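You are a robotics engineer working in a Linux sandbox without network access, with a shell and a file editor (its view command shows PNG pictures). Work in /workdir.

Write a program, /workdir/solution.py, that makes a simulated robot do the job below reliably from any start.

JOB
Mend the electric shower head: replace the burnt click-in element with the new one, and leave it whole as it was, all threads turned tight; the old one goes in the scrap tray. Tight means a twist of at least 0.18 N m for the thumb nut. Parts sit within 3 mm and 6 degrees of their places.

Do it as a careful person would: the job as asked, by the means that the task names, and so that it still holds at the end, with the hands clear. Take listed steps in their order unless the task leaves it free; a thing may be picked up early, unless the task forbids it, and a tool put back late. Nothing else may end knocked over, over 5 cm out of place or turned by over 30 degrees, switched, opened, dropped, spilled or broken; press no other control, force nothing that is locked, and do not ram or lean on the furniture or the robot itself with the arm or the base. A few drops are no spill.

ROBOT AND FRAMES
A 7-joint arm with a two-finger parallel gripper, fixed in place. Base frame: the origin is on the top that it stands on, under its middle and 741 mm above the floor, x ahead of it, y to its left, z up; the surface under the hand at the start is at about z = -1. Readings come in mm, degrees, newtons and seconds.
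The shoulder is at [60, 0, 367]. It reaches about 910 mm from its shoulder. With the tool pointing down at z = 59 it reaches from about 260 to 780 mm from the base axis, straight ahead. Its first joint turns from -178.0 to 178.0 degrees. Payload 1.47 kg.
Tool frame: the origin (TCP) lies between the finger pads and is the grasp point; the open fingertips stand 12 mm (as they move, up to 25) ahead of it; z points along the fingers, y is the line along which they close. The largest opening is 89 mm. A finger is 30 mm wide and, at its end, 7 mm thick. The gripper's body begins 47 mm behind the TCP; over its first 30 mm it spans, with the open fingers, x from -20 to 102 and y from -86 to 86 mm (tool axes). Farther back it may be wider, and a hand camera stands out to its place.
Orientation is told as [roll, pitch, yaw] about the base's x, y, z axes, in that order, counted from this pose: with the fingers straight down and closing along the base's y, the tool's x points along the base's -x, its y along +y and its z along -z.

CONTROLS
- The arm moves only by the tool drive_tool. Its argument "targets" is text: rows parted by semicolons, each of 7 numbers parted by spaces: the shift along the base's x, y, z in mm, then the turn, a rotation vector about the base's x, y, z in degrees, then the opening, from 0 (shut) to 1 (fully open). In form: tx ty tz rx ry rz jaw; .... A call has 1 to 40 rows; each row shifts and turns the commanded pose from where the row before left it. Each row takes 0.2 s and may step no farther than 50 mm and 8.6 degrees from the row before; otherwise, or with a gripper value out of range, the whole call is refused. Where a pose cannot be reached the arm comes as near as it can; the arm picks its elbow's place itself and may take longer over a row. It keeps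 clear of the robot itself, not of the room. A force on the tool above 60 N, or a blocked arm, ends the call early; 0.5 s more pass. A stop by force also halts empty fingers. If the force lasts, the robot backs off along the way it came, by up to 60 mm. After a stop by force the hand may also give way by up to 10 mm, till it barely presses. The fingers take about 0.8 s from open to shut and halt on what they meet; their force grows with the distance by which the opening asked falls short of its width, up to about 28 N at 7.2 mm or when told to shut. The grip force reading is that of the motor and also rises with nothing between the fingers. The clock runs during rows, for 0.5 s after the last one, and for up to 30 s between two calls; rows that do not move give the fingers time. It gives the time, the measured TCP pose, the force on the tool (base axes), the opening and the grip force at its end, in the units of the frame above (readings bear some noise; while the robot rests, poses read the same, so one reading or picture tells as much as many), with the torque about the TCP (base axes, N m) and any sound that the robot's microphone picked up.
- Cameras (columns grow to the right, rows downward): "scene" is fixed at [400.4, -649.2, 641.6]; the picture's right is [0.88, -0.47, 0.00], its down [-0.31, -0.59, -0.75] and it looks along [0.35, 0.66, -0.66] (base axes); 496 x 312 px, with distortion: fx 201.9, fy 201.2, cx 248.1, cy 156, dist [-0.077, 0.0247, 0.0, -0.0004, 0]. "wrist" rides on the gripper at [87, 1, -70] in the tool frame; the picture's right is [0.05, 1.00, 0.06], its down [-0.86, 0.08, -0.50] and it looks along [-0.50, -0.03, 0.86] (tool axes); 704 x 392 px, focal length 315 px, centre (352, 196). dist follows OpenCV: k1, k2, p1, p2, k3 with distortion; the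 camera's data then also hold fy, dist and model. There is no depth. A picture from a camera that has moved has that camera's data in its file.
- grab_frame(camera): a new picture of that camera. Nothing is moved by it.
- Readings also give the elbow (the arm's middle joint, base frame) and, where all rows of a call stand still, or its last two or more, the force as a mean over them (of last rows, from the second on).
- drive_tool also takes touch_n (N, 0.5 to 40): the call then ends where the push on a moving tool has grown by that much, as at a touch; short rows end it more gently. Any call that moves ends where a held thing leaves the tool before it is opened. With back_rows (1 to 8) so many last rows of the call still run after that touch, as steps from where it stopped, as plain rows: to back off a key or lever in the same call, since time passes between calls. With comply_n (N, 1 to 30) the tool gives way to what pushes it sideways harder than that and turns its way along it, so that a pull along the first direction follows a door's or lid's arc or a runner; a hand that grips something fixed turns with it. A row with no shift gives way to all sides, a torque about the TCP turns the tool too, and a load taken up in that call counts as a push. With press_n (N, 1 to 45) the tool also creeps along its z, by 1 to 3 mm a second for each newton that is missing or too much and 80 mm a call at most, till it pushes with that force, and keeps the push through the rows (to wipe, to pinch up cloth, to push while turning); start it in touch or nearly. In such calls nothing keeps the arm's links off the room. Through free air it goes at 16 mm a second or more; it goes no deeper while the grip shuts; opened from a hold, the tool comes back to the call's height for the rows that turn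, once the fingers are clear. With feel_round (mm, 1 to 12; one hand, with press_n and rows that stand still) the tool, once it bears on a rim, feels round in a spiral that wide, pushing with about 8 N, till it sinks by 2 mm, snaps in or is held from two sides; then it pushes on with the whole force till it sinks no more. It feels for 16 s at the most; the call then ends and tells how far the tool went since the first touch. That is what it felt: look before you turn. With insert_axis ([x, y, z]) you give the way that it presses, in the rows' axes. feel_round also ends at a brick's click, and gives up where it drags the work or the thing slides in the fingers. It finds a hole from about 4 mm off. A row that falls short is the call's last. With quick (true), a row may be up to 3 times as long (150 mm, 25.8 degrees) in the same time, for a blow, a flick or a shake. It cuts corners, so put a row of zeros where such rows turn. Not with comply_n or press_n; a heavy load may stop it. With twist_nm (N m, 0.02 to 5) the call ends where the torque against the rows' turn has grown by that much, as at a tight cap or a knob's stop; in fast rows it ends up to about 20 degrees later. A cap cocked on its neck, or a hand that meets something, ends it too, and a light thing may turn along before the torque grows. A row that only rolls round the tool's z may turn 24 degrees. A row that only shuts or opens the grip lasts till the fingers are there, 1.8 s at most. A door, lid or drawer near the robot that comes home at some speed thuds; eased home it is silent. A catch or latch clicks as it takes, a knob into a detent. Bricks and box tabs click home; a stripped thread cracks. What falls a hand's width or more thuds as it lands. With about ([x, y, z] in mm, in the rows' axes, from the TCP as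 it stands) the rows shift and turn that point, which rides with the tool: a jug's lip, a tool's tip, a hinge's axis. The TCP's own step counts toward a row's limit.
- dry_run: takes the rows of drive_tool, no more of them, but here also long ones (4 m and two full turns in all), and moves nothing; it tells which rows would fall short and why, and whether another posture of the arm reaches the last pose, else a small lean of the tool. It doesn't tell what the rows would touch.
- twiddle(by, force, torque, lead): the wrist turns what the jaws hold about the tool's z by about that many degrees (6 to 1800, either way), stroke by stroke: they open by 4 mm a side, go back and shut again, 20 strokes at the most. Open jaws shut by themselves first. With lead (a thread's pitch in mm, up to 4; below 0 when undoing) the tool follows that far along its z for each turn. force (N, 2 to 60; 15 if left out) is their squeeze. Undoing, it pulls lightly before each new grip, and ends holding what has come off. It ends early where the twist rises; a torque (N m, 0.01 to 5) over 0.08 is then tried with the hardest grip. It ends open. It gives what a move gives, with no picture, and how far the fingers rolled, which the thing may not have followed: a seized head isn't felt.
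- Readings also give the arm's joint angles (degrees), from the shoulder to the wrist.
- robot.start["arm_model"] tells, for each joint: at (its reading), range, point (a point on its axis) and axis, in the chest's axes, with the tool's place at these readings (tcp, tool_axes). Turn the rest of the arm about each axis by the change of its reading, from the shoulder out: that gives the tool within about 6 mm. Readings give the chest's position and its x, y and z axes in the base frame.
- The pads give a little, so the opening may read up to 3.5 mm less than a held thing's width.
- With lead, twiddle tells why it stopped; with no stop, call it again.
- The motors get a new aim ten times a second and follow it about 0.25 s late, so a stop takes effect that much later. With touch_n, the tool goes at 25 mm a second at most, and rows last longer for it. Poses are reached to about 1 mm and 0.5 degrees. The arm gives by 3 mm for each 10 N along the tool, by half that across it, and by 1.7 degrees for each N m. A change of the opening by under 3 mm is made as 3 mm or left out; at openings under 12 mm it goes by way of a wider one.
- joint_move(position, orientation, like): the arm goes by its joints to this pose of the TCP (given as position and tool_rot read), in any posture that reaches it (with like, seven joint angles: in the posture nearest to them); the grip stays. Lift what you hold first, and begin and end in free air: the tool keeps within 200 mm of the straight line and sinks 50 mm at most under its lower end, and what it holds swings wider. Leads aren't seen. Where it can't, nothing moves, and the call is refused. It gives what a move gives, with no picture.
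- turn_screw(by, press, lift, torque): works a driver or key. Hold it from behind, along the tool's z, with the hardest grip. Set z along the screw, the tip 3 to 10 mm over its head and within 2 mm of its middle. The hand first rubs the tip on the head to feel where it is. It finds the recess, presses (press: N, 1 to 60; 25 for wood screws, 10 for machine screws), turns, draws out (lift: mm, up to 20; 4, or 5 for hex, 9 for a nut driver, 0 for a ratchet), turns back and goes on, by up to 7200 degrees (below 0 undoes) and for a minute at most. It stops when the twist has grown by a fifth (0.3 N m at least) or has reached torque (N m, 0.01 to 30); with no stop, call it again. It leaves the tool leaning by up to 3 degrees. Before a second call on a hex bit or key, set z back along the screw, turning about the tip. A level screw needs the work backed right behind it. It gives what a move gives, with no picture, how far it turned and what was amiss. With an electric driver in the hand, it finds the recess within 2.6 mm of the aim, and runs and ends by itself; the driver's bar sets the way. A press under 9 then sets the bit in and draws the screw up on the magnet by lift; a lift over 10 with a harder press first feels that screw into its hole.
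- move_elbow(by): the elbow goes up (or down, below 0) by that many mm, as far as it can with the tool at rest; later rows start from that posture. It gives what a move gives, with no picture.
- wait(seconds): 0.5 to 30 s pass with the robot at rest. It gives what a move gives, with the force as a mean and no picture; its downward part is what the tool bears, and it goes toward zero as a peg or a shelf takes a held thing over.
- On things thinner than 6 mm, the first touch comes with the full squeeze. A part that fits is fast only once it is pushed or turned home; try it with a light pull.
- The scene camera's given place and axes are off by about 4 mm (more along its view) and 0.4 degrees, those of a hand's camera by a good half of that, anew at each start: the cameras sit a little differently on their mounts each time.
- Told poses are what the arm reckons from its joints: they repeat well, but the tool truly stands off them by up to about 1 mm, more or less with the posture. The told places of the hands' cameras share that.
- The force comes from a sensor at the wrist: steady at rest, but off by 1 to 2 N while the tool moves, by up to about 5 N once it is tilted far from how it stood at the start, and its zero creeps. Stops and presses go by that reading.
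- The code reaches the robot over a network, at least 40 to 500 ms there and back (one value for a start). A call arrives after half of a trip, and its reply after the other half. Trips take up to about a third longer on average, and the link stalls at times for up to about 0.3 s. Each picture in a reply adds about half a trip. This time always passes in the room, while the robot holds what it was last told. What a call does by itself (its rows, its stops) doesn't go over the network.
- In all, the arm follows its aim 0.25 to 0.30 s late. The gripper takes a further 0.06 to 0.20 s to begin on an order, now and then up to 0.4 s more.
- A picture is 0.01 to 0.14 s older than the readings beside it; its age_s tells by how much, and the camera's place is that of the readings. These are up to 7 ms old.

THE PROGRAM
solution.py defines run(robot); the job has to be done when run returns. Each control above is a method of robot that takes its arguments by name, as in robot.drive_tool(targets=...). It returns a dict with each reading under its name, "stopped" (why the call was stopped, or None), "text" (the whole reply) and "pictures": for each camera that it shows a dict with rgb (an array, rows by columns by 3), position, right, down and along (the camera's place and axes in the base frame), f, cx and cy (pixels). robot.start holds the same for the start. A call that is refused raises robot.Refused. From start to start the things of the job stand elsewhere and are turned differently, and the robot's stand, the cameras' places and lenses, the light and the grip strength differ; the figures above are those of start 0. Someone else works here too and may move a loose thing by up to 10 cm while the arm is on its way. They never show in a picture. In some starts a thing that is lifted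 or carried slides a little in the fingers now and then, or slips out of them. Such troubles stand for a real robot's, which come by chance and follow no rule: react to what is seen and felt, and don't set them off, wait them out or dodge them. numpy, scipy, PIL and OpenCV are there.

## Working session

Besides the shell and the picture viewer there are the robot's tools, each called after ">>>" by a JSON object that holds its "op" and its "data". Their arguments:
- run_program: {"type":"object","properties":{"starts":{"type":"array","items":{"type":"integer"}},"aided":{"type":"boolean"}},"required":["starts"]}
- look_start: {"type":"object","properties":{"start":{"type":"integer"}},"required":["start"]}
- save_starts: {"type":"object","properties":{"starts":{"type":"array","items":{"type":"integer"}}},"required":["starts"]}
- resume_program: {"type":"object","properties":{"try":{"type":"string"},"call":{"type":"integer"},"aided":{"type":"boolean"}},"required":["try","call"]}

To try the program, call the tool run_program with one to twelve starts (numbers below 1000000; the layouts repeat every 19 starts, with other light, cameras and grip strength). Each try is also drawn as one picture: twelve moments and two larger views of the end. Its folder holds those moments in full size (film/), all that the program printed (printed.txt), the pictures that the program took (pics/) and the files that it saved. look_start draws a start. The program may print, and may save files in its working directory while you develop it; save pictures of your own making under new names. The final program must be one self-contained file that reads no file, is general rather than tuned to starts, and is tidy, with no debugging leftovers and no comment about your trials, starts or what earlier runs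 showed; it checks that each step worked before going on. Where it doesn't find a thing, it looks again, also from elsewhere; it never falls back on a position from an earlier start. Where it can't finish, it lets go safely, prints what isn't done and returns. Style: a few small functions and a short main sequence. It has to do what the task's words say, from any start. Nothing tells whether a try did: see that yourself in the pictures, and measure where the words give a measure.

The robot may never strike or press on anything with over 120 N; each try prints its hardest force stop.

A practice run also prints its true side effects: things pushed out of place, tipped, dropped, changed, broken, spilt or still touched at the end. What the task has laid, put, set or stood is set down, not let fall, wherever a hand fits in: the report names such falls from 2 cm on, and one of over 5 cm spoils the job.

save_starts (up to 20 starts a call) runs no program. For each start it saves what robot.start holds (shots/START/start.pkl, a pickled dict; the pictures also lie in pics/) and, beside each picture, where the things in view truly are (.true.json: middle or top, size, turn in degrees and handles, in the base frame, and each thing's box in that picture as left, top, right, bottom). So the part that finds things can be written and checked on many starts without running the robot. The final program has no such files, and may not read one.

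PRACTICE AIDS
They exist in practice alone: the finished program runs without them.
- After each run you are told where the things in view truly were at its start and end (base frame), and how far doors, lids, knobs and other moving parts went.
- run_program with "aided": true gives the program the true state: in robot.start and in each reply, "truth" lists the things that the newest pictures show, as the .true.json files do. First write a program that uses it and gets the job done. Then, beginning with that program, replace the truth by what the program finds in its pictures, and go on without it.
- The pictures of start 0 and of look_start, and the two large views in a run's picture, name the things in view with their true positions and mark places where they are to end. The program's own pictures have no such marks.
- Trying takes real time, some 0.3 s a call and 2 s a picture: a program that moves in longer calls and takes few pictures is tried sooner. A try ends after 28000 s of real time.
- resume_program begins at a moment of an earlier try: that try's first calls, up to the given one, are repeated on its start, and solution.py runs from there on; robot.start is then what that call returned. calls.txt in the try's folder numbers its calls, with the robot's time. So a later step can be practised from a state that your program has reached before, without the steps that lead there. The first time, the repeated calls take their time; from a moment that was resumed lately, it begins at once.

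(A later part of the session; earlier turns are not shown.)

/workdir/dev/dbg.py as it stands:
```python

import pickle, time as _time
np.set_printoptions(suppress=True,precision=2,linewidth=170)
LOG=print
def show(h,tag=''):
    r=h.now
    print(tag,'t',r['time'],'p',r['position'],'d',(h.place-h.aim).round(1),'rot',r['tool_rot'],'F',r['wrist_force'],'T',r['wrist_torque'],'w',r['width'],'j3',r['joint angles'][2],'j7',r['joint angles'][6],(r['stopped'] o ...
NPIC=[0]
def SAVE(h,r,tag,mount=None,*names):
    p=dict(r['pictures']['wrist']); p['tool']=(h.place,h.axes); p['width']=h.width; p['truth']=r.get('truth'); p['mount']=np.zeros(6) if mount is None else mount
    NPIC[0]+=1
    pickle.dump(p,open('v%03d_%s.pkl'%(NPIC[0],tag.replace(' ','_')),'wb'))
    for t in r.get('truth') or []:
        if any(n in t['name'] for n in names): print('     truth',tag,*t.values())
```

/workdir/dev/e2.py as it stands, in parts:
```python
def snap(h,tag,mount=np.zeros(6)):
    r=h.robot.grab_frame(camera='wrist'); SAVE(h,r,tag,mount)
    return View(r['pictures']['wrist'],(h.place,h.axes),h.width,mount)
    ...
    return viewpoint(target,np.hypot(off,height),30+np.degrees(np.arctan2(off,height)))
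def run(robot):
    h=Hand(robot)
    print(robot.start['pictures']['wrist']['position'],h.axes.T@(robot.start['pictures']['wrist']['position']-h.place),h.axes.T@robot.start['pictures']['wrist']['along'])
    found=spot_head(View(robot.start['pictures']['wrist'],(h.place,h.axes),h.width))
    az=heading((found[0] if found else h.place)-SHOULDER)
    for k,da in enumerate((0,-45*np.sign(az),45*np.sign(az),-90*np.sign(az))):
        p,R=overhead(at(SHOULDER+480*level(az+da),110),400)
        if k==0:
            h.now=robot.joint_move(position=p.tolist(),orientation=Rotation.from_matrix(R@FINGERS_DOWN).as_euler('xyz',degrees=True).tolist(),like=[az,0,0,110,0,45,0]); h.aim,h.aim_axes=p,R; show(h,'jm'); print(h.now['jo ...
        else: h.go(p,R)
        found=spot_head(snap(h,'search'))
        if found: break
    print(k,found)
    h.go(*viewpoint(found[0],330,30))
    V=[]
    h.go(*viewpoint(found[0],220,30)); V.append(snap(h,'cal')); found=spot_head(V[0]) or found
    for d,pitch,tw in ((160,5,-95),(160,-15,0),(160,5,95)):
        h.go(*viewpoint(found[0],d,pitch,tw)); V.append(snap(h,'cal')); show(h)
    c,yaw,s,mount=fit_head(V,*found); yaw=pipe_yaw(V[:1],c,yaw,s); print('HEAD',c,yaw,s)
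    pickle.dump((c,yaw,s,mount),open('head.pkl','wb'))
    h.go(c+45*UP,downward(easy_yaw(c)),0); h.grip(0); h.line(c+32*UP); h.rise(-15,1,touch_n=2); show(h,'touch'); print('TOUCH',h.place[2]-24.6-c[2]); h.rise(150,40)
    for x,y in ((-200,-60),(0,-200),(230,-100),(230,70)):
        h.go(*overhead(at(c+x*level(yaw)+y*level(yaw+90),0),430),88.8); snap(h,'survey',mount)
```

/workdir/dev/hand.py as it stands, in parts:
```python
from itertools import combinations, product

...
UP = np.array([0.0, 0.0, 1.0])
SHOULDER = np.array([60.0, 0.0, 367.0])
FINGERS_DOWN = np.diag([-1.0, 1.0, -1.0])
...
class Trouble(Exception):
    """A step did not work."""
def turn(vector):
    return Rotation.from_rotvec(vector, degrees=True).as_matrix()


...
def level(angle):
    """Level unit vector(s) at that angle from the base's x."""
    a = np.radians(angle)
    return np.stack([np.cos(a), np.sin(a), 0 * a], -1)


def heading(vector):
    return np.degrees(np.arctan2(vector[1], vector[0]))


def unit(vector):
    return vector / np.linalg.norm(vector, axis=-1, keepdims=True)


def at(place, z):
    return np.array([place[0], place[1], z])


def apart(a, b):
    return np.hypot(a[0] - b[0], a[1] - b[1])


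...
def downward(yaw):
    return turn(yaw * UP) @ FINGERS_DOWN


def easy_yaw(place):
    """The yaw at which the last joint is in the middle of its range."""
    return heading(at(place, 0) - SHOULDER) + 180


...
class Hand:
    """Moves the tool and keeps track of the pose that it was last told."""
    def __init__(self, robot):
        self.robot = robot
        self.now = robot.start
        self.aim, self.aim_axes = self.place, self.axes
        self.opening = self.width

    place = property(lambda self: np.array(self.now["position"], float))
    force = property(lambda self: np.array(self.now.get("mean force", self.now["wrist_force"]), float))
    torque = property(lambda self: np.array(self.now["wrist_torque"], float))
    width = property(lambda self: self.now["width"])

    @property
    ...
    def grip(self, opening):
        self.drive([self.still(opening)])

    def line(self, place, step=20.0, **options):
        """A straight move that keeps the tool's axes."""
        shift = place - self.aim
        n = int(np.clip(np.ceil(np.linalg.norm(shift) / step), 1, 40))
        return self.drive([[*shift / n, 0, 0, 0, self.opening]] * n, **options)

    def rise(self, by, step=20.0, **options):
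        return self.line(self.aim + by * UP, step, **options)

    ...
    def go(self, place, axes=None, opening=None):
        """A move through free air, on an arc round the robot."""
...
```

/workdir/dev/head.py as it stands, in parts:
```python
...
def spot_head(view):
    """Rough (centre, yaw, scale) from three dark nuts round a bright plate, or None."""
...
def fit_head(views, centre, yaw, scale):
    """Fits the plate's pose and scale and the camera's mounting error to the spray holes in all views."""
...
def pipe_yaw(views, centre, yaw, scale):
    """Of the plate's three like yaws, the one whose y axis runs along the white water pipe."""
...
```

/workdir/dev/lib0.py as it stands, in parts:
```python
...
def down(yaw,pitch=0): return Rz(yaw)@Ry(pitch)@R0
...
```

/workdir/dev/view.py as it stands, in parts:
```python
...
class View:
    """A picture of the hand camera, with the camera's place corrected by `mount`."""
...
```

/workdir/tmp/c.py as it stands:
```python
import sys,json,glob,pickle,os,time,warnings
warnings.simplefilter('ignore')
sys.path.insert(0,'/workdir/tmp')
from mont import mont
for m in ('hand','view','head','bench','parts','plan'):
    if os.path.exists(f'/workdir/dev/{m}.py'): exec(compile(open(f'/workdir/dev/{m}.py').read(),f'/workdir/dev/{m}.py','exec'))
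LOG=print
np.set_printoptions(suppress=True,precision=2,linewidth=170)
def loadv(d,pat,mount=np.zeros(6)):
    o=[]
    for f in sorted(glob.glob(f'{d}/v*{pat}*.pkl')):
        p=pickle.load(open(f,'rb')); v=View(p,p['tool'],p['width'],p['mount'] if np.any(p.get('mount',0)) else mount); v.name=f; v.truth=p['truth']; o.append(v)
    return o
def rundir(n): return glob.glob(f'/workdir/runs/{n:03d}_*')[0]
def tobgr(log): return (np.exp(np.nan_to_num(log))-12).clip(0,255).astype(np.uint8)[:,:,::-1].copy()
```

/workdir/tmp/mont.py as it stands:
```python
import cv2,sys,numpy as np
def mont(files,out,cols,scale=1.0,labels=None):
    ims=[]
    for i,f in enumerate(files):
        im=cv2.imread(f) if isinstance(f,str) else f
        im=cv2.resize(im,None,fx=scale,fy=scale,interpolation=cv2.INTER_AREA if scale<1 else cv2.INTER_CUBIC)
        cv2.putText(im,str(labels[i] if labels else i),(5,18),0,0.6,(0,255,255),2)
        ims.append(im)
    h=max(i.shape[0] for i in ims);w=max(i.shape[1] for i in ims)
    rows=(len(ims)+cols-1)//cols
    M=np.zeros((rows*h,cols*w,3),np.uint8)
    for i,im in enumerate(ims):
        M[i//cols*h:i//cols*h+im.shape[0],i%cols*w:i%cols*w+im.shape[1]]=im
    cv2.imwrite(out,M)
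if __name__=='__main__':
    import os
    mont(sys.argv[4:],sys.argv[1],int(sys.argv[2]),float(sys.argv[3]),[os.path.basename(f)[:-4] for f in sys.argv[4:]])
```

>>> {"op": "run_program", "data": {"starts": [3,7], "aided": true}}

```text
start 3: the program ran to its end; ended at 34 s after 24 calls; force stops 0; side effects: none; picture: runs/012_start3/film.png
truly, at the start (base frame, mm): spray plate middle [199.0, -395.0, 111.0], turned -87.0 degrees; new element middle [181.0, -527.0, 5.0], turned 147.0 degrees; thumb nut middle [124.0, -399.0, 105.0], turned -87.0 degrees; thumb nut middle [272.0, -473.0, 105.0], turned -87.0 degrees; thumb nut middle [262.0, -308.0, 107.0], turned -65.0 degrees; scrap tray top [206.0, -120.0, -5.0], turned -79.0 degrees; leaflet middle [493.0, -436.0, 131.0], turned -99.0 degrees; scrap tray middle [206.0, -120.0, 5.0], turned -79.0 degrees
truly, at the end (base frame, mm): spray plate middle [199.0, -395.0, 111.0], turned -87.0 degrees; new element middle [181.0, -527.0, 5.0], turned 147.0 degrees; thumb nut middle [124.0, -399.0, 105.0], turned -87.0 degrees; thumb nut middle [272.0, -473.0, 105.0], turned -87.0 degrees; scrap tray top [206.0, -120.0, -5.0], turned -79.0 degrees; leaflet middle [493.0, -436.0, 131.0], turned -99.0 degrees
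[ 198.2 -391.6  396.9] [ 89.09   3.56 -70.5 ] [-0.56  0.04  0.83]
jm t 3.6 p [279.0, -380.9, 405.4] d [-0.3  0.2 -0.5] rot [-0.1, 30.0, 120.0] F [-0.2, 0.2, -0.1] T [-0.03, -0.03, 0.0] w 88.7 j3 18.4 j7 -12.7  
[-80.5, -30.2, 18.4, 142.1, 16.9, 37.5, -12.7]
0 (array([ 228.53, -390.68,  132.  ]), np.float64(-86.67197010584243), np.float64(1.0311854235090574))
 t 10.0 p [239.4, -387.2, 200.0] d [-0.2 -0.4  0.3] rot [0.1, 5.1, 18.3] F [0.2, 0.0, 0.1] T [0.0, 0.02, 0.01] w 88.7 j3 49.4 j7 109.0  
 t 13.2 p [231.5, -401.3, 200.1] d [-0.2 -0.4  0.1] rot [0.0, -14.9, 113.3] F [0.3, 0.1, 0.1] T [-0.02, 0.04, 0.01] w 88.7 j3 61.5 j7 19.2  
 t 16.5 p [215.8, -396.8, 199.9] d [-0.1  0.1  0.2] rot [0.2, 5.1, -151.6] F [0.2, 0.2, 0.0] T [-0.02, 0.02, 0.0] w 88.7 j3 87.2 j7 -64.7  
fit_head [ 219.9  -393.51  132.39  -85.76    1.07    0.17    0.58    0.64    0.4     0.63   -0.72] [78, 78, 71, 76] 0.13839227491406805
HEAD [ 219.9  -393.51  132.39] -85.75748675726138 1.07037112843839
touch t 24.9 p [219.4, -393.1, 156.4] d [-0.5  0.4  0. ] rot [-0.1, -0.1, 112.2] F [0.2, 0.2, 0.5] T [-0.03, 0.03, 0.0] w 0.0 j3 64.7 j7 23.6 stopped in row 10: the force on the tool changed b 
TOUCH -0.5929611091384288

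start 7: the program ran to its end; ended at 45 s after 24 calls; force stops 0; side effects: none; picture: runs/012_start7/film.png
truly, at the start (base frame, mm): spray plate middle [594.0, 172.0, 118.0], turned 0.0 degrees; new element middle [813.0, 331.0, 11.0], turned -37.0 degrees; thumb nut middle [593.0, 96.0, 114.0], turned -120.0 degrees; thumb nut middle [678.0, 241.0, 113.0], turned -132.0 degrees; thumb nut middle [510.0, 242.0, 114.0], turned -15.0 degrees; scrap tray top [369.0, 166.0, 1.0], turned -158.0 degrees; scrap tray middle [369.0, 166.0, 11.0], turned -158.0 degrees; leaflet middle [504.0, 488.0, 140.0], turned -2.0 degrees
truly, at the end (base frame, mm): spray plate middle [594.0, 172.0, 118.0], turned 0.0 degrees; new element middle [813.0, 331.0, 11.0], turned -37.0 degrees; thumb nut middle [593.0, 96.0, 114.0], turned -120.0 degrees; thumb nut middle [678.0, 241.0, 113.0], turned -132.0 degrees; thumb nut middle [510.0, 242.0, 114.0], turned -15.0 degrees; scrap tray top [369.0, 166.0, 1.0], turned -158.0 degrees; leaflet middle [504.0, 488.0, 140.0], turned -2.0 degrees
[354.6 128.  387.8] [ 91.     1.18 -69.7 ] [-0.56 -0.02  0.83]
jm t 3.4 p [478.1, 137.4, 405.4] d [ 0.5 -0.  -0.5] rot [0.1, 29.8, -161.7] F [-0.9, -0.1, 0.8] T [-0.02, -0.06, 0.0] w 88.9 j3 25.4 j7 -17.2  
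[-10.1, -31.4, 25.4, 141.4, 23.0, 39.1, -17.2]
0 (array([598.58, 202.26, 132.  ]), np.float64(-0.8899928991499273), np.float64(1.1123973682545814))
 t 11.7 p [591.4, 213.9, 199.7] d [-0.  -0.4  0. ] rot [0.0, 5.1, 105.4] F [0.0, -0.1, 0.2] T [0.01, -0.01, 0.01] w 88.9 j3 15.3 j7 108.0  
 t 16.0 p [604.8, 205.6, 200.2] d [-0.3 -0.2  0.1] rot [-0.2, -14.8, -159.3] F [0.2, -0.4, -0.2] T [0.07, 0.04, -0.01] w 88.9 j3 32.0 j7 12.1  
 t 20.2 p [600.2, 190.7, 199.8] d [-0.3  0.3  0.1] rot [0.2, 5.2, -64.0] F [-0.6, 0.2, 0.2] T [-0.02, -0.08, -0.01] w 88.9 j3 55.3 j7 -76.6  
fit_head [594.85 193.06 140.9   -1.04   1.09   4.78  -0.25   2.03  -0.26  -0.45   0.47] [78, 78, 65, 75] 0.1716167850713183
HEAD [594.85 193.06 140.9 ] -1.044265158764233 1.0892635412519533
touch t 30.6 p [594.4, 192.6, 165.1] d [-0.5 -0.5  0. ] rot [-0.1, -0.1, -160.3] F [-0.6, -0.1, 0.4] T [0.02, -0.06, 0.01] w 0.0 j3 33.4 j7 15.9 stopped in row 9: the force on the tool changed by 
TOUCH -0.39570772811492816
```

```bash
cd /workdir; python3 - <<'E'
s=open('dev/e2.py').read()
s=s.replace("V.append(snap(h,'cal')); show(h)","V.append(snap(h,'cal'))").replace("; show(h,'jm'); print(h.now['joint angles'])","").replace("show(h,'touch'); ","").replace("    print(k,found)\n","    print(k)\n")
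s=s.replace("    pickle.dump((c,","    j=h.now['joint angles']; t=h.now['time']; h.now=robot.move_elbow(by=300); print(j,h.now['joint angles'],h.now['time']-t,h.place-h.aim,h.now['stopped'])\n    pickle.dump((c,")
s=s.replace("    print(robot.start['pictures']['wrist']['position'],","    print(")
s=s.replace("def run(robot):\n","def run(robot):\n    import sys; sys.stdout=open('log.txt','w',1)\n")
open('dev/e2.py','w').write(s)
E
cat dev/hand.py dev/view.py dev/head.py dev/dbg.py dev/e2.py > solution.py
```

```text
(no output)
```

>>> {"op": "run_program", "data": {"starts": [0,1,2,4,5,6,8,9,10], "aided": true}}

```text
start 0: the program ran to its end; ended at 32 s after 25 calls; force stops 0; side effects: none; picture: runs/013_start0/film.png
truly, at the start (base frame, mm): spray plate middle [458.0, 193.0, 113.0], turned 14.0 degrees; new element middle [572.0, -3.0, 12.0], turned -66.0 degrees; thumb nut middle [475.0, 124.0, 108.0], turned 142.0 degrees; thumb nut middle [518.0, 274.0, 108.0], turned 14.0 degrees; thumb nut middle [367.0, 237.0, 108.0], turned -135.0 degrees; scrap tray top [270.0, 131.0, 3.0], turned 17.0 degrees; leaflet middle [485.0, 507.0, 129.0], turned 20.0 degrees; scrap tray middle [270.0, 131.0, 14.0], turned 17.0 degrees
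truly, at the end (base frame, mm): spray plate middle [458.0, 193.0, 113.0], turned 14.0 degrees; new element middle [572.0, -3.0, 12.0], turned -66.0 degrees; thumb nut middle [475.0, 124.0, 108.0], turned 142.0 degrees; thumb nut middle [518.0, 274.0, 108.0], turned 14.0 degrees; thumb nut middle [367.0, 237.0, 108.0], turned -135.0 degrees; scrap tray top [270.0, 131.0, 3.0], turned 17.0 degrees; leaflet middle [485.0, 507.0, 129.0], turned 20.0 degrees

start 1: the program ran to its end; ended at 36 s after 25 calls; force stops 0; side effects: none; picture: runs/013_start1/film.png
truly, at the start (base frame, mm): spray plate middle [457.0, 274.0, 109.0], turned 14.0 degrees; new element middle [586.0, 232.0, 5.0], turned 19.0 degrees; thumb nut middle [476.0, 202.0, 106.0], turned 97.0 degrees; thumb nut middle [520.0, 359.0, 107.0], turned 83.0 degrees; thumb nut middle [362.0, 319.0, 104.0], turned 14.0 degrees; scrap tray top [290.0, 219.0, -5.0], turned 95.0 degrees; leaflet middle [297.0, 505.0, 119.0], turned 15.0 degrees; scrap tray middle [290.0, 219.0, 5.0], turned 95.0 degrees
truly, at the end (base frame, mm): spray plate middle [457.0, 274.0, 109.0], turned 14.0 degrees; new element middle [586.0, 232.0, 5.0], turned 19.0 degrees; thumb nut middle [476.0, 202.0, 106.0], turned 97.0 degrees; thumb nut middle [520.0, 359.0, 107.0], turned 83.0 degrees; thumb nut middle [362.0, 319.0, 104.0], turned 14.0 degrees; scrap tray top [290.0, 219.0, -5.0], turned 95.0 degrees; leaflet middle [297.0, 505.0, 119.0], turned 15.0 degrees

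start 2: the program crashed; ended at 16 s after 11 calls; force stops 0; side effects: none; picture: runs/013_start2/film.png
truly, at the start (base frame, mm): spray plate middle [426.0, 252.0, 115.0], turned 9.0 degrees; new element middle [604.0, 306.0, 6.0], turned 29.0 degrees; thumb nut middle [438.0, 175.0, 112.0], turned -84.0 degrees; thumb nut middle [499.0, 336.0, 111.0], turned -31.0 degrees; thumb nut middle [329.0, 308.0, 110.0], turned 9.0 degrees; scrap tray top [266.0, 329.0, -4.0], turned -2.0 degrees; leaflet middle [362.0, 584.0, 128.0], turned 2.0 degrees; scrap tray middle [266.0, 329.0, 7.0], turned -2.0 degrees
truly, at the end (base frame, mm): spray plate middle [426.0, 252.0, 115.0], turned 9.0 degrees; new element middle [604.0, 306.0, 6.0], turned 29.0 degrees; thumb nut middle [438.0, 175.0, 112.0], turned -84.0 degrees; thumb nut middle [499.0, 336.0, 111.0], turned -31.0 degrees; scrap tray top [266.0, 329.0, -4.0], turned -2.0 degrees; scrap tray middle [266.0, 329.0, 7.0], turned -2.0 degrees; leaflet middle [362.0, 584.0, 128.0], turned 2.0 degrees
Traceback (most recent call last):
  File "solution.py", line 382, in run
    c,yaw,s,mount=fit_head(V,*found); yaw=pipe_yaw(V[:1],c,yaw,s); print('HEAD',c,yaw,s)
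    ^^^^^^^^^^^^^
TypeError: cannot unpack non-iterable NoneType object

start 4: the program ran to its end; ended at 40 s after 27 calls; force stops 0; side effects: none; picture: runs/013_start4/film.png
truly, at the start (base frame, mm): spray plate middle [452.0, -238.0, 121.0], turned 170.0 degrees; new element middle [247.0, -161.0, 13.0], turned 120.0 degrees; thumb nut middle [466.0, -162.0, 117.0], turned 180.0 degrees; thumb nut middle [357.0, -292.0, 117.0], turned -178.0 degrees; thumb nut middle [523.0, -322.0, 116.0], turned 170.0 degrees; scrap tray top [680.0, -212.0, 3.0], turned -164.0 degrees; leaflet middle [429.0, -561.0, 136.0], turned 176.0 degrees
truly, at the end (base frame, mm): spray plate middle [452.0, -238.0, 121.0], turned 170.0 degrees; new element middle [247.0, -161.0, 13.0], turned 120.0 degrees; thumb nut middle [466.0, -162.0, 117.0], turned 180.0 degrees; thumb nut middle [357.0, -292.0, 117.0], turned -178.0 degrees; thumb nut middle [523.0, -322.0, 116.0], turned 170.0 degrees; scrap tray top [680.0, -212.0, 3.0], turned -164.0 degrees; leaflet middle [429.0, -561.0, 136.0], turned 176.0 degrees

start 5: the program ran to its end; ended at 49 s after 27 calls; force stops 0; side effects: none; picture: runs/013_start5/film.png
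truly, at the start (base frame, mm): spray plate middle [518.0, -40.0, 104.0], turned -11.0 degrees; new element middle [660.0, -51.0, 4.0], turned 66.0 degrees; thumb nut middle [504.0, -109.0, 100.0], turned -17.0 degrees; thumb nut middle [606.0, 8.0, 99.0], turned -11.0 degrees; thumb nut middle [454.0, 37.0, 100.0], turned -127.0 degrees; scrap tray top [308.0, 33.0, -5.0], turned 27.0 degrees; leaflet middle [531.0, 269.0, 115.0], turned -7.0 degrees
truly, at the end (base frame, mm): spray plate middle [518.0, -40.0, 104.0], turned -11.0 degrees; new element middle [660.0, -51.0, 4.0], turned 66.0 degrees; thumb nut middle [504.0, -109.0, 100.0], turned -17.0 degrees; thumb nut middle [606.0, 8.0, 99.0], turned -11.0 degrees; thumb nut middle [454.0, 37.0, 100.0], turned -127.0 degrees; scrap tray top [308.0, 33.0, -5.0], turned 27.0 degrees; leaflet middle [531.0, 269.0, 115.0], turned -7.0 degrees

start 6: the program crashed; ended at 18 s after 8 calls; force stops 0; side effects: none; picture: runs/013_start6/film.png
truly, at the start (base frame, mm): spray plate middle [469.0, -106.0, 114.0], turned -30.0 degrees; new element middle [621.0, -231.0, 10.0], turned -15.0 degrees; thumb nut middle [432.0, -170.0, 110.0], turned 30.0 degrees; thumb nut middle [574.0, -88.0, 110.0], turned -48.0 degrees; thumb nut middle [432.0, -7.0, 109.0], turned -30.0 degrees; scrap tray top [352.0, 72.0, 0.0], turned -130.0 degrees
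truly, at the end (base frame, mm): spray plate middle [469.0, -106.0, 114.0], turned -30.0 degrees; new element middle [621.0, -231.0, 10.0], turned -15.0 degrees; thumb nut middle [432.0, -170.0, 110.0], turned 30.0 degrees; thumb nut middle [574.0, -88.0, 110.0], turned -48.0 degrees; thumb nut middle [432.0, -7.0, 109.0], turned -30.0 degrees; scrap tray top [352.0, 72.0, 0.0], turned -130.0 degrees
Traceback (most recent call last):
  File "solution.py", line 377, in run
    h.go(*viewpoint(found[0],330,30))
                    ~~~~~^^^
TypeError: 'NoneType' object is not subscriptable

start 8: the program ran to its end; ended at 37 s after 25 calls; force stops 0; side effects: none; picture: runs/013_start8/film.png
truly, at the start (base frame, mm): spray plate middle [432.0, -79.0, 116.0], turned -35.0 degrees; new element middle [488.0, -165.0, 7.0], turned 36.0 degrees; thumb nut middle [388.0, -144.0, 112.0], turned 14.0 degrees; thumb nut middle [544.0, -70.0, 112.0], turned 7.0 degrees; thumb nut middle [402.0, 28.0, 112.0], turned -162.0 degrees; scrap tray top [245.0, 37.0, -3.0], turned 151.0 degrees; leaflet middle [596.0, 175.0, 130.0], turned -47.0 degrees; scrap tray middle [245.0, 37.0, 8.0], turned 151.0 degrees
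truly, at the end (base frame, mm): spray plate middle [432.0, -79.0, 116.0], turned -35.0 degrees; new element middle [488.0, -165.0, 7.0], turned 36.0 degrees; thumb nut middle [388.0, -144.0, 112.0], turned 14.0 degrees; thumb nut middle [544.0, -70.0, 112.0], turned 7.0 degrees; thumb nut middle [402.0, 28.0, 112.0], turned -162.0 degrees; scrap tray top [245.0, 37.0, -3.0], turned 151.0 degrees; leaflet middle [596.0, 175.0, 130.0], turned -47.0 degrees

start 9: the program ran to its end; ended at 41 s after 25 calls; force stops 0; side effects: none; picture: runs/013_start9/film.png
truly, at the start (base frame, mm): spray plate middle [523.0, 69.0, 110.0], turned -12.0 degrees; new element middle [706.0, 186.0, 11.0], turned 133.0 degrees; thumb nut middle [509.0, 1.0, 106.0], turned 26.0 degrees; thumb nut middle [610.0, 116.0, 106.0], turned -63.0 degrees; thumb nut middle [460.0, 146.0, 105.0], turned -12.0 degrees; scrap tray top [345.0, 117.0, 2.0], turned -2.0 degrees; scrap tray middle [345.0, 117.0, 13.0], turned -2.0 degrees
truly, at the end (base frame, mm): spray plate middle [523.0, 69.0, 110.0], turned -12.0 degrees; new element middle [706.0, 186.0, 11.0], turned 133.0 degrees; thumb nut middle [509.0, 1.0, 106.0], turned 26.0 degrees; thumb nut middle [610.0, 116.0, 106.0], turned -63.0 degrees; thumb nut middle [460.0, 146.0, 105.0], turned -12.0 degrees; scrap tray top [345.0, 117.0, 2.0], turned -2.0 degrees; leaflet middle [570.0, 385.0, 139.0], turned -9.0 degrees

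start 10: the program ran to its end; ended at 35 s after 25 calls; force stops 0; side effects: none; picture: runs/013_start10/film.png
truly, at the start (base frame, mm): spray plate middle [575.0, 106.0, 119.0], turned -5.0 degrees; new element middle [865.0, 132.0, 14.0], turned -135.0 degrees; thumb nut middle [569.0, 31.0, 114.0], turned -5.0 degrees; thumb nut middle [663.0, 168.0, 114.0], turned -5.0 degrees; thumb nut middle [498.0, 181.0, 116.0], turned -93.0 degrees; scrap tray top [385.0, 214.0, 4.0], turned 51.0 degrees; scrap tray middle [385.0, 214.0, 15.0], turned 51.0 degrees
truly, at the end (base frame, mm): spray plate middle [575.0, 106.0, 119.0], turned -5.0 degrees; new element middle [865.0, 132.0, 14.0], turned -135.0 degrees; thumb nut middle [569.0, 31.0, 114.0], turned -5.0 degrees; thumb nut middle [663.0, 168.0, 114.0], turned -5.0 degrees; thumb nut middle [498.0, 181.0, 116.0], turned -93.0 degrees; scrap tray top [385.0, 214.0, 4.0], turned 51.0 degrees; leaflet middle [701.0, 419.0, 123.0], turned 0.0 degrees
```

```bash
cd /workdir; cat runs/013*/log.txt
```

```text
[ 87.   -0.8 -71.1] [-0.5  -0.03  0.86]
0
fit_head [453.18 211.87 132.35  14.17   0.99   0.45   0.22   5.01  -0.33   0.3   -0.03] [78, 78, 67, 76] 0.22135074769256072
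HEAD [453.18 211.87 132.35] 14.165707755204295 0.9903255448401596
[-52.3, 56.0, 87.8, 125.7, -57.8, 66.5, -58.3] [-28.3, 13.5, 54.7, 130.1, -8.9, 43.2, -91.9] 2.4000000000000004 [-0.41  0.18  0.23] None
TOUCH 0.3478112166970675
[ 92.4    0.54 -71.4 ] [-0.52 -0.05  0.85]
0
fit_head [452.31 292.84 130.73  14.33   1.05  -1.44  -0.31  -4.68   0.33  -0.     0.03] [78, 78, 67, 76] 0.184171653017354
HEAD [452.31 292.84 130.73] 14.330460739444305 1.0522986328172819
[-33.9, 44.3, 76.1, 118.5, -45.7, 58.5, -66.4] [-1.6, 17.7, 36.8, 121.2, -7.6, 45.5, -92.7] 2.3999999999999986 [ 0.54 -0.52  0.53] None
TOUCH -0.6318713058523713
[ 86.5   3.2 -66.1] [-0.45  0.05  0.89]
0
fit_head [576.51 125.54 141.15  -4.68   1.06   0.37  -1.73   3.01   0.02  -0.22   0.11] [78, 75, 70, 75] 0.17403716559331783
HEAD [576.51 125.54 141.15] -4.6815241749744985 1.0621567484101135
[-42.9, 39.3, 62.4, 109.6, -36.1, 55.9, -73.5] [-22.6, 26.1, 37.2, 110.8, -13.9, 49.4, -88.4] 2.0999999999999996 [0.99 0.65 0.47] None
TOUCH -0.34597844416444445
[ 90.49  -5.89 -65.87] [-0.5   0.03  0.87]
0
fit_head [438.47 283.37  75.27 -34.48   0.67   6.75 -45.64 122.43 -11.63  -0.05  16.46] [4, 5, 3, 4] 4.015931188130642
[ 84.52  -4.52 -66.44] [-0.52 -0.06  0.85]
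1
fit_head [ 448.37 -258.69  142.42  -68.96    1.09   -0.14    1.86    6.19    0.48    0.81   -1.13] [78, 75, 70, 76] 0.3105574844138595
HEAD [ 448.37 -258.69  142.42] 171.04138299146297 1.0909667862329304
[-72.5, 12.8, 35.8, 126.8, -3.6, 43.4, -95.9] [-72.4, 12.9, 35.8, 126.7, -3.6, 43.4, -95.6] 1.9000000000000021 [-0.31  0.15  0.11] None
TOUCH 0.4756572232701046
[ 93.8    2.99 -69.89] [-0.5   0.03  0.86]
1
fit_head [520.46 -20.37 124.39 -12.21   1.     6.21   0.72   2.19   0.31  -0.96   1.24] [78, 78, 74, 77] 0.1791231079990795
HEAD [520.46 -20.37 124.39] -12.210685421718097 1.0010195338301038
[-71.2, 25.2, 68.3, 126.7, -25.5, 47.3, -80.1] [-60.2, 17.4, 56.2, 127.4, -13.6, 44.4, -88.4] 2.900000000000002 [ 0.08  0.56 -0.23] None
TOUCH -0.6918708892523711
[ 87.5  -3.4 -70. ] [-0.45 -0.06  0.89]
3
[ 83.69  -4.05 -67.3 ] [-0.48 -0.01  0.88]
0
fit_head [444.91 -61.53 138.35 -34.61   1.11   3.21   0.24   2.35  -0.26   0.2   -0.22] [78, 78, 69, 75] 0.23674737988427522
HEAD [444.91 -61.53 138.35] -34.610252913010584 1.1113850772348963
[-107.9, 15.5, 95.6, 141.6, -15.9, 41.7, -87.2] [-109.9, 11.4, 97.7, 141.8, -9.9, 40.9, -91.5] 2.099999999999998 [-0.41 -0.28  0.33] None
TOUCH 0.25431672134092764
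[ 90.11  -5.72 -68.81] [-0.51  0.04  0.86]
0
fit_head [527.35  87.65 130.11 -11.14   0.99   0.59  -3.14   3.1   -0.6    0.44  -0.18] [78, 78, 70, 75] 0.3424299655394946
HEAD [527.35  87.65 130.11] -11.136278326627718 0.9880050340291276
[-63.1, 46.5, 79.7, 120.9, -48.9, 60.1, -64.1] [-38.4, 18.0, 48.0, 124.1, -12.0, 44.9, -89.5] 2.8000000000000007 [ 0.02 -0.08  0.25] None
TOUCH 0.28844934705398373
```

```bash
cd /workdir; cat > tmp/t1.py <<'E'
exec(open('/workdir/tmp/c.py').read())
V=loadv('runs/013_start2','')[:3]+loadv('runs/013_start6','')[:3]
ims=[]
for v in V:
    print(spot_head(v)); im=tobgr(v.log); c,_=cv2.findContours((v.clear<1).astype(np.uint8),cv2.RETR_LIST,cv2.CHAIN_APPROX_NONE); cv2.drawContours(im,c,-1,(0,255,0),1); ims.append(im)
mont(ims,'tmp/m1.png',3,0.8)
E
python3 tmp/t1.py
```

```text
(array([421.81, 278.98, 132.  ]), np.float64(9.044133240625918), np.float64(1.0912927838393411))
(array([456.21, 280.51, 132.  ]), np.float64(-12.48287440381726), np.float64(1.0338707505021811))
None
None
None
None
```

View /workdir/tmp/m1.png

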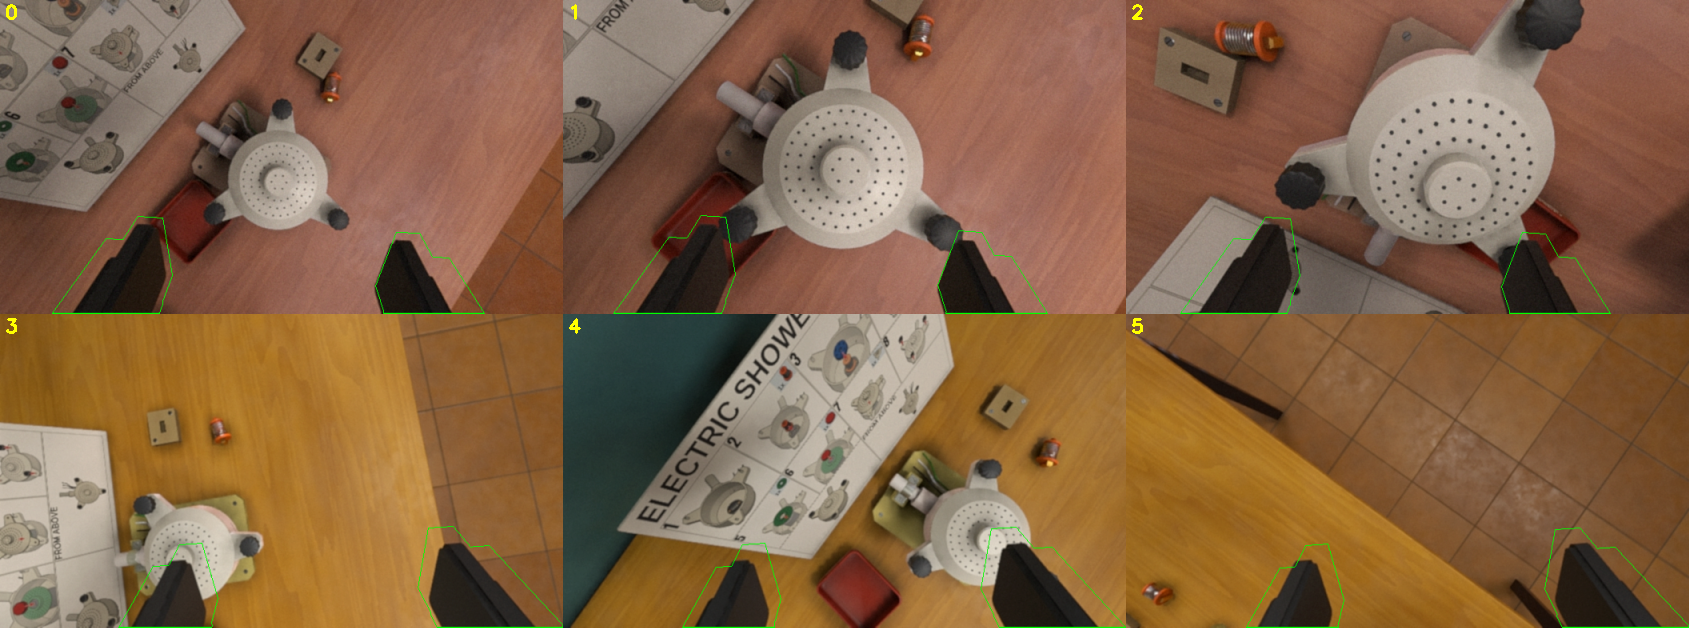

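```bash
cd /workdir; python3 - <<'E'
s=open('dev/hand.py').read()
s=s.replace("""        self.opening = self.width

""","""        self.opening = self.width
        self.mount = np.zeros(6)
        camera = robot.start["pictures"]["wrist"]
        self.eye = self.axes.T @ (camera["position"] - self.place)
        self.gaze = self.axes.T @ unit(camera["along"] - 0.08 * camera["down"])

""")
s+='''
    def jump(self, place, axes):
        """Goes by the joints to a pose high above the bench, elbow up and wrist unwound."""
        angles = Rotation.from_matrix(axes @ FINGERS_DOWN).as_euler("xyz", degrees=True)
        self.now = self.robot.joint_move(position=place.tolist(), orientation=angles.tolist(),
                                         like=[float(heading(place - SHOULDER)), 0, 0, 120, 0, 45, 0])
        self.aim, self.aim_axes = self.place, self.axes

    def raise_elbow(self):
        aside = (self.now["elbow"] - SHOULDER) @ level(easy_yaw(self.aim - 250 * self.aim_axes[:, 2]) + 90)
        if abs(aside) > 90:
            with suppress(self.robot.Refused):
                self.now = self.robot.move_elbow(by=250)

    def view(self, tag=""):
        reply = self.robot.grab_frame(camera="wrist")
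        SAVE(self, reply, tag, self.mount)
        return View(reply["pictures"]["wrist"], (self.place, self.axes), self.width, self.mount)

    def viewpoint(self, target, distance, pitch=0.0, twist=0.0):
        """The tool pose from which the camera sees `target`; at a pitch of 30 it looks straight down."""
        yaw = easy_yaw(target) + twist
        axes = turn(pitch * level(yaw + 90)) @ downward(yaw)
        return target - axes @ (self.eye + distance * self.gaze), axes

    def overhead(self, target, height):
        radius = apart(target, SHOULDER)
        short = radius - np.clip(radius, 400, 740)
        return self.viewpoint(target, np.hypot(short, height), 26 + np.degrees(np.arctan2(short, height)))
'''
s=s.replace("from itertools","from contextlib import suppress\nfrom itertools")
open('dev/hand.py','w').write(s)
s=open('dev/head.py').read()
s+='''

class Head:
    """The shower head's frame: the origin is the top of the plate's knob, y runs along the pipe."""

    def __init__(self, centre, yaw, scale):
        self.centre, self.yaw, self.scale = centre, yaw, scale
        self.axes = turn(yaw * UP)

    def point(self, x=0.0, y=0.0, z=0.0):
        return self.centre + self.scale * self.axes @ [x, y, z]

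    def local(self, points):
        return (points - self.centre) @ self.axes / self.scale


def measure_head(hand, centre, yaw, scale):
    """Views the plate from all round, which also calibrates the camera. None if it is not the plate."""
    views = []
    for distance, pitch, twist, aside in ((300, 26, 0, 0), (170, 0, 0, 95), (170, 0, 0, -95), (165, -15, 0, 0),
                                          (140, 0, 100, 0), (140, 0, -100, 0)):
        place, axes = hand.viewpoint(centre, distance, pitch, twist)
        hand.go(at(place + aside * axes[:, 1], max(place[2], centre[2] + 55)), axes)
        hand.raise_elbow()
        views.append(hand.view("cal"))
    fit = fit_head(views, centre, yaw, scale)
    if fit is None:
        return None
    centre, yaw, scale, hand.mount = fit
    return Head(centre, pipe_yaw(views[:1], centre, yaw, scale), scale)


def find_head(hand):
    first = heading(hand.place - SHOULDER)
    for radius, side in product((450, 620), (0, -1, 1, -2, 2, -3, 3, -4)):
        pose = hand.overhead(at(SHOULDER + radius * level(first + np.copysign(24, first) * side), 110), 410)
        if abs(hand.now["joint angles"][6]) > 60 and hand.place[2] > 280:
            hand.jump(*pose)
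        else:
            hand.go(at(hand.aim, max(hand.aim[2], 330)))
            hand.go(*pose)
        rough = spot_head(hand.view("search"))
        if rough is not None:
            hand.go(*hand.overhead(rough[0], 340))
            rough = spot_head(hand.view("confirm"))
        head = None if rough is None else measure_head(hand, *rough)
        if head:
            return head
    raise Trouble("the shower head was not found")
'''
open('dev/head.py','w').write(s)
E
cat > dev/e2.py <<'E'
def run(robot):
    import sys; sys.stdout=open('log.txt','w',1)
    h=Hand(robot); H=find_head(h); c=H.centre
    print('HEAD',c,H.yaw,H.scale,h.now['time'])
    pickle.dump((c,H.yaw,H.scale,h.mount),open('head.pkl','wb'))
    h.go(c+45*UP,downward(easy_yaw(c)),0); h.grip(0); h.line(c+32*UP); h.rise(-15,1,touch_n=2); print('TOUCH',h.place[2]-24.6-c[2]); h.rise(150,40)
    for x,y in ((-200,-60),(0,-200),(230,-100),(200,70)):
        h.go(*h.overhead(at(H.point(x,y),0),430),88.8); h.view('survey')
    p=at(H.point(90,-220),200)
    h.go(p,downward(easy_yaw(p)),0); h.go(at(p,35)); h.rise(-25,1,touch_n=2); print('TABLE',h.place[2]-24.6,c[2]-h.place[2]+24.6,H.scale); h.rise(200,40)
E
cat dev/hand.py dev/view.py dev/head.py dev/dbg.py dev/e2.py > solution.py
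```

```text
(no output)
```

>>> {"op": "run_program", "data": {"starts": [2,3,6,7,11,12,13,14,15,16,17,18], "aided": true}}

```text
start 2: the program ran to its end; ended at 105 s after 69 calls; force stops 0; side effects: none; picture: runs/014_start2/film.png
truly, at the start (base frame, mm): spray plate middle [426.0, 252.0, 115.0], turned 9.0 degrees; new element middle [604.0, 306.0, 6.0], turned 29.0 degrees; thumb nut middle [438.0, 175.0, 112.0], turned -84.0 degrees; thumb nut middle [499.0, 336.0, 111.0], turned -31.0 degrees; thumb nut middle [329.0, 308.0, 110.0], turned 9.0 degrees; scrap tray top [266.0, 329.0, -4.0], turned -2.0 degrees; leaflet middle [362.0, 584.0, 128.0], turned 2.0 degrees; scrap tray middle [266.0, 329.0, 7.0], turned -2.0 degrees
truly, at the end (base frame, mm): spray plate middle [426.0, 252.0, 115.0], turned 9.0 degrees; new element middle [604.0, 306.0, 6.0], turned 29.0 degrees; thumb nut middle [438.0, 175.0, 112.0], turned -84.0 degrees; thumb nut middle [499.0, 336.0, 111.0], turned -31.0 degrees; thumb nut middle [329.0, 308.0, 110.0], turned 9.0 degrees; scrap tray top [266.0, 329.0, -4.0], turned -2.0 degrees

start 3: the program ran to its end; ended at 50 s after 33 calls; force stops 0; side effects: none; picture: runs/014_start3/film.png
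truly, at the start (base frame, mm): spray plate middle [199.0, -395.0, 111.0], turned -87.0 degrees; new element middle [181.0, -527.0, 5.0], turned 147.0 degrees; thumb nut middle [124.0, -399.0, 105.0], turned -87.0 degrees; thumb nut middle [272.0, -473.0, 105.0], turned -87.0 degrees; thumb nut middle [262.0, -308.0, 107.0], turned -65.0 degrees; scrap tray top [206.0, -120.0, -5.0], turned -79.0 degrees; leaflet middle [493.0, -436.0, 131.0], turned -99.0 degrees; scrap tray middle [206.0, -120.0, 5.0], turned -79.0 degrees
truly, at the end (base frame, mm): spray plate middle [199.0, -395.0, 111.0], turned -87.0 degrees; new element middle [181.0, -527.0, 5.0], turned 147.0 degrees; thumb nut middle [124.0, -399.0, 105.0], turned -87.0 degrees; thumb nut middle [272.0, -473.0, 105.0], turned -87.0 degrees; thumb nut middle [262.0, -308.0, 107.0], turned -65.0 degrees; scrap tray top [206.0, -120.0, -5.0], turned -79.0 degrees

start 6: the program ran to its end; ended at 56 s after 33 calls; force stops 0; side effects: none; picture: runs/014_start6/film.png
truly, at the start (base frame, mm): spray plate middle [469.0, -106.0, 114.0], turned -30.0 degrees; new element middle [621.0, -231.0, 10.0], turned -15.0 degrees; thumb nut middle [432.0, -170.0, 110.0], turned 30.0 degrees; thumb nut middle [574.0, -88.0, 110.0], turned -48.0 degrees; thumb nut middle [432.0, -7.0, 109.0], turned -30.0 degrees; scrap tray top [352.0, 72.0, 0.0], turned -130.0 degrees
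truly, at the end (base frame, mm): spray plate middle [469.0, -106.0, 114.0], turned -30.0 degrees; new element middle [621.0, -231.0, 10.0], turned -15.0 degrees; thumb nut middle [432.0, -170.0, 110.0], turned 30.0 degrees; thumb nut middle [574.0, -88.0, 110.0], turned -48.0 degrees; thumb nut middle [432.0, -7.0, 109.0], turned -30.0 degrees; scrap tray top [352.0, 72.0, 0.0], turned -130.0 degrees

start 7: the program ran to its end; ended at 65 s after 33 calls; force stops 0; side effects: none; picture: runs/014_start7/film.png
truly, at the start (base frame, mm): spray plate middle [594.0, 172.0, 118.0], turned 0.0 degrees; new element middle [813.0, 331.0, 11.0], turned -37.0 degrees; thumb nut middle [593.0, 96.0, 114.0], turned -120.0 degrees; thumb nut middle [678.0, 241.0, 113.0], turned -132.0 degrees; thumb nut middle [510.0, 242.0, 114.0], turned -15.0 degrees; scrap tray top [369.0, 166.0, 1.0], turned -158.0 degrees; scrap tray middle [369.0, 166.0, 11.0], turned -158.0 degrees; leaflet middle [504.0, 488.0, 140.0], turned -2.0 degrees
truly, at the end (base frame, mm): spray plate middle [594.0, 172.0, 118.0], turned 0.0 degrees; thumb nut middle [593.0, 96.0, 114.0], turned -120.0 degrees; thumb nut middle [678.0, 241.0, 113.0], turned -132.0 degrees; thumb nut middle [510.0, 242.0, 114.0], turned -15.0 degrees; scrap tray top [369.0, 166.0, 1.0], turned -158.0 degrees; scrap tray middle [369.0, 166.0, 11.0], turned -158.0 degrees

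start 11: the program ran to its end; ended at 59 s after 39 calls; force stops 0; side effects: none; picture: runs/014_start11/film.png
truly, at the start (base frame, mm): spray plate middle [433.0, 69.0, 111.0], turned -15.0 degrees; new element middle [468.0, -40.0, 11.0], turned 148.0 degrees; thumb nut middle [415.0, 1.0, 106.0], turned -15.0 degrees; thumb nut middle [523.0, 111.0, 106.0], turned -15.0 degrees; thumb nut middle [374.0, 150.0, 107.0], turned -153.0 degrees; scrap tray top [202.0, 208.0, 2.0], turned -1.0 degrees
truly, at the end (base frame, mm): spray plate middle [433.0, 69.0, 111.0], turned -15.0 degrees; new element middle [468.0, -40.0, 11.0], turned 148.0 degrees; thumb nut middle [415.0, 1.0, 106.0], turned -15.0 degrees; thumb nut middle [523.0, 111.0, 106.0], turned -15.0 degrees; thumb nut middle [374.0, 150.0, 107.0], turned -153.0 degrees; scrap tray top [202.0, 208.0, 2.0], turned -1.0 degrees

start 12: the program ran to its end; ended at 60 s after 36 calls; force stops 0; side effects: none; picture: runs/014_start12/film.png
truly, at the start (base frame, mm): spray plate middle [402.0, 224.0, 104.0], turned 5.0 degrees; new element middle [357.0, 94.0, 4.0], turned -169.0 degrees; thumb nut middle [408.0, 153.0, 100.0], turned -168.0 degrees; thumb nut middle [474.0, 294.0, 99.0], turned 5.0 degrees; thumb nut middle [319.0, 280.0, 100.0], turned 131.0 degrees; scrap tray top [199.0, 218.0, -5.0], turned -176.0 degrees; leaflet middle [370.0, 584.0, 122.0], turned 4.0 degrees; scrap tray middle [199.0, 218.0, 5.0], turned -176.0 degrees
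truly, at the end (base frame, mm): spray plate middle [402.0, 224.0, 104.0], turned 5.0 degrees; new element middle [357.0, 94.0, 4.0], turned -169.0 degrees; thumb nut middle [408.0, 153.0, 100.0], turned -168.0 degrees; thumb nut middle [474.0, 294.0, 99.0], turned 5.0 degrees; thumb nut middle [319.0, 280.0, 100.0], turned 131.0 degrees; scrap tray top [199.0, 218.0, -5.0], turned -176.0 degrees; scrap tray middle [199.0, 218.0, 5.0], turned -176.0 degrees

start 13: the program ran to its end; ended at 60 s after 33 calls; force stops 0; side effects: none; picture: runs/014_start13/film.png
truly, at the start (base frame, mm): spray plate middle [515.0, 354.0, 113.0], turned 13.0 degrees; new element middle [770.0, 415.0, 10.0], turned 57.0 degrees; thumb nut middle [532.0, 284.0, 108.0], turned 129.0 degrees; thumb nut middle [577.0, 437.0, 109.0], turned 127.0 degrees; thumb nut middle [421.0, 400.0, 108.0], turned 13.0 degrees; scrap tray top [321.0, 287.0, 1.0], turned 111.0 degrees; leaflet middle [338.0, 623.0, 133.0], turned 10.0 degrees; scrap tray middle [321.0, 287.0, 11.0], turned 111.0 degrees
truly, at the end (base frame, mm): spray plate middle [515.0, 354.0, 113.0], turned 13.0 degrees; new element middle [770.0, 415.0, 10.0], turned 57.0 degrees; thumb nut middle [532.0, 284.0, 108.0], turned 129.0 degrees; thumb nut middle [577.0, 437.0, 109.0], turned 127.0 degrees; thumb nut middle [421.0, 400.0, 108.0], turned 13.0 degrees; scrap tray top [321.0, 287.0, 1.0], turned 111.0 degrees; scrap tray middle [321.0, 287.0, 11.0], turned 111.0 degrees

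start 14: the program ran to its end; ended at 54 s after 36 calls; force stops 0; side effects: none; picture: runs/014_start14/film.png
truly, at the start (base frame, mm): spray plate middle [458.0, 122.0, 120.0], turned -4.0 degrees; new element middle [390.0, 34.0, 14.0], turned -146.0 degrees; thumb nut middle [453.0, 46.0, 117.0], turned -112.0 degrees; thumb nut middle [546.0, 186.0, 116.0], turned 105.0 degrees; thumb nut middle [378.0, 197.0, 115.0], turned -4.0 degrees; scrap tray top [300.0, 189.0, 3.0], turned 104.0 degrees; leaflet middle [427.0, 413.0, 139.0], turned 2.0 degrees; scrap tray middle [300.0, 189.0, 14.0], turned 104.0 degrees
truly, at the end (base frame, mm): spray plate middle [458.0, 122.0, 120.0], turned -4.0 degrees; new element middle [390.0, 34.0, 14.0], turned -146.0 degrees; thumb nut middle [453.0, 46.0, 117.0], turned -112.0 degrees; thumb nut middle [546.0, 186.0, 116.0], turned 105.0 degrees; thumb nut middle [378.0, 197.0, 115.0], turned -4.0 degrees; scrap tray top [300.0, 189.0, 3.0], turned 104.0 degrees; scrap tray middle [300.0, 189.0, 14.0], turned 104.0 degrees

start 15: the program ran to its end; ended at 58 s after 33 calls; force stops 0; side effects: none; picture: runs/014_start15/film.png
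truly, at the start (base frame, mm): spray plate middle [507.0, 92.0, 112.0], turned 4.0 degrees; new element middle [701.0, 287.0, 6.0], turned 51.0 degrees; thumb nut middle [512.0, 16.0, 107.0], turned 4.0 degrees; thumb nut middle [585.0, 168.0, 107.0], turned 4.0 degrees; thumb nut middle [418.0, 155.0, 108.0], turned 79.0 degrees; scrap tray top [338.0, 56.0, -4.0], turned 160.0 degrees; leaflet middle [405.0, 414.0, 124.0], turned 6.0 degrees; scrap tray middle [338.0, 56.0, 6.0], turned 160.0 degrees
truly, at the end (base frame, mm): spray plate middle [507.0, 92.0, 112.0], turned 4.0 degrees; new element middle [701.0, 287.0, 6.0], turned 51.0 degrees; thumb nut middle [512.0, 16.0, 107.0], turned 4.0 degrees; thumb nut middle [585.0, 168.0, 107.0], turned 4.0 degrees; thumb nut middle [418.0, 155.0, 108.0], turned 79.0 degrees; scrap tray top [338.0, 56.0, -4.0], turned 160.0 degrees; scrap tray middle [338.0, 56.0, 6.0], turned 160.0 degrees

start 16: the program ran to its end; ended at 51 s after 33 calls; force stops 0; side effects: none; picture: runs/014_start16/film.png
truly, at the start (base frame, mm): spray plate middle [537.0, -18.0, 119.0], turned -11.0 degrees; new element middle [689.0, 59.0, 11.0], turned -136.0 degrees; thumb nut middle [522.0, -94.0, 114.0], turned 165.0 degrees; thumb nut middle [633.0, 35.0, 113.0], turned -11.0 degrees; thumb nut middle [466.0, 66.0, 113.0], turned -11.0 degrees; scrap tray top [342.0, 86.0, 1.0], turned -93.0 degrees
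truly, at the end (base frame, mm): spray plate middle [537.0, -18.0, 119.0], turned -11.0 degrees; new element middle [689.0, 59.0, 11.0], turned -136.0 degrees; thumb nut middle [522.0, -94.0, 114.0], turned 165.0 degrees; thumb nut middle [633.0, 35.0, 113.0], turned -11.0 degrees; thumb nut middle [466.0, 66.0, 113.0], turned -11.0 degrees; scrap tray top [342.0, 86.0, 1.0], turned -93.0 degrees

start 17: the program ran to its end; ended at 56 s after 33 calls; force stops 0; side effects: none; picture: runs/014_start17/film.png
truly, at the start (base frame, mm): spray plate middle [541.0, 178.0, 113.0], turned 0.0 degrees; new element middle [682.0, 186.0, 13.0], turned 75.0 degrees; thumb nut middle [541.0, 107.0, 110.0], turned -123.0 degrees; thumb nut middle [619.0, 242.0, 109.0], turned -26.0 degrees; thumb nut middle [463.0, 242.0, 109.0], turned 36.0 degrees; scrap tray top [333.0, 238.0, 4.0], turned -11.0 degrees
truly, at the end (base frame, mm): spray plate middle [541.0, 178.0, 113.0], turned 0.0 degrees; new element middle [682.0, 186.0, 13.0], turned 75.0 degrees; thumb nut middle [541.0, 107.0, 110.0], turned -123.0 degrees; thumb nut middle [619.0, 242.0, 109.0], turned -26.0 degrees; thumb nut middle [463.0, 242.0, 109.0], turned 36.0 degrees; scrap tray top [333.0, 238.0, 4.0], turned -11.0 degrees

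start 18: the program ran to its end; ended at 47 s after 33 calls; force stops 0; side effects: none; picture: runs/014_start18/film.png
truly, at the start (base frame, mm): spray plate middle [476.0, 121.0, 114.0], turned 10.0 degrees; new element middle [572.0, 244.0, 10.0], turned -178.0 degrees; thumb nut middle [488.0, 48.0, 111.0], turned 94.0 degrees; thumb nut middle [544.0, 200.0, 109.0], turned -179.0 degrees; thumb nut middle [385.0, 173.0, 109.0], turned -101.0 degrees; scrap tray top [267.0, 200.0, 1.0], turned 30.0 degrees; leaflet middle [416.0, 474.0, 138.0], turned 11.0 degrees; scrap tray middle [267.0, 200.0, 11.0], turned 30.0 degrees
truly, at the end (base frame, mm): spray plate middle [476.0, 121.0, 114.0], turned 10.0 degrees; new element middle [572.0, 244.0, 10.0], turned -178.0 degrees; thumb nut middle [488.0, 48.0, 111.0], turned 94.0 degrees; thumb nut middle [544.0, 200.0, 109.0], turned -179.0 degrees; thumb nut middle [385.0, 173.0, 109.0], turned -101.0 degrees; scrap tray top [267.0, 200.0, 1.0], turned 30.0 degrees
```

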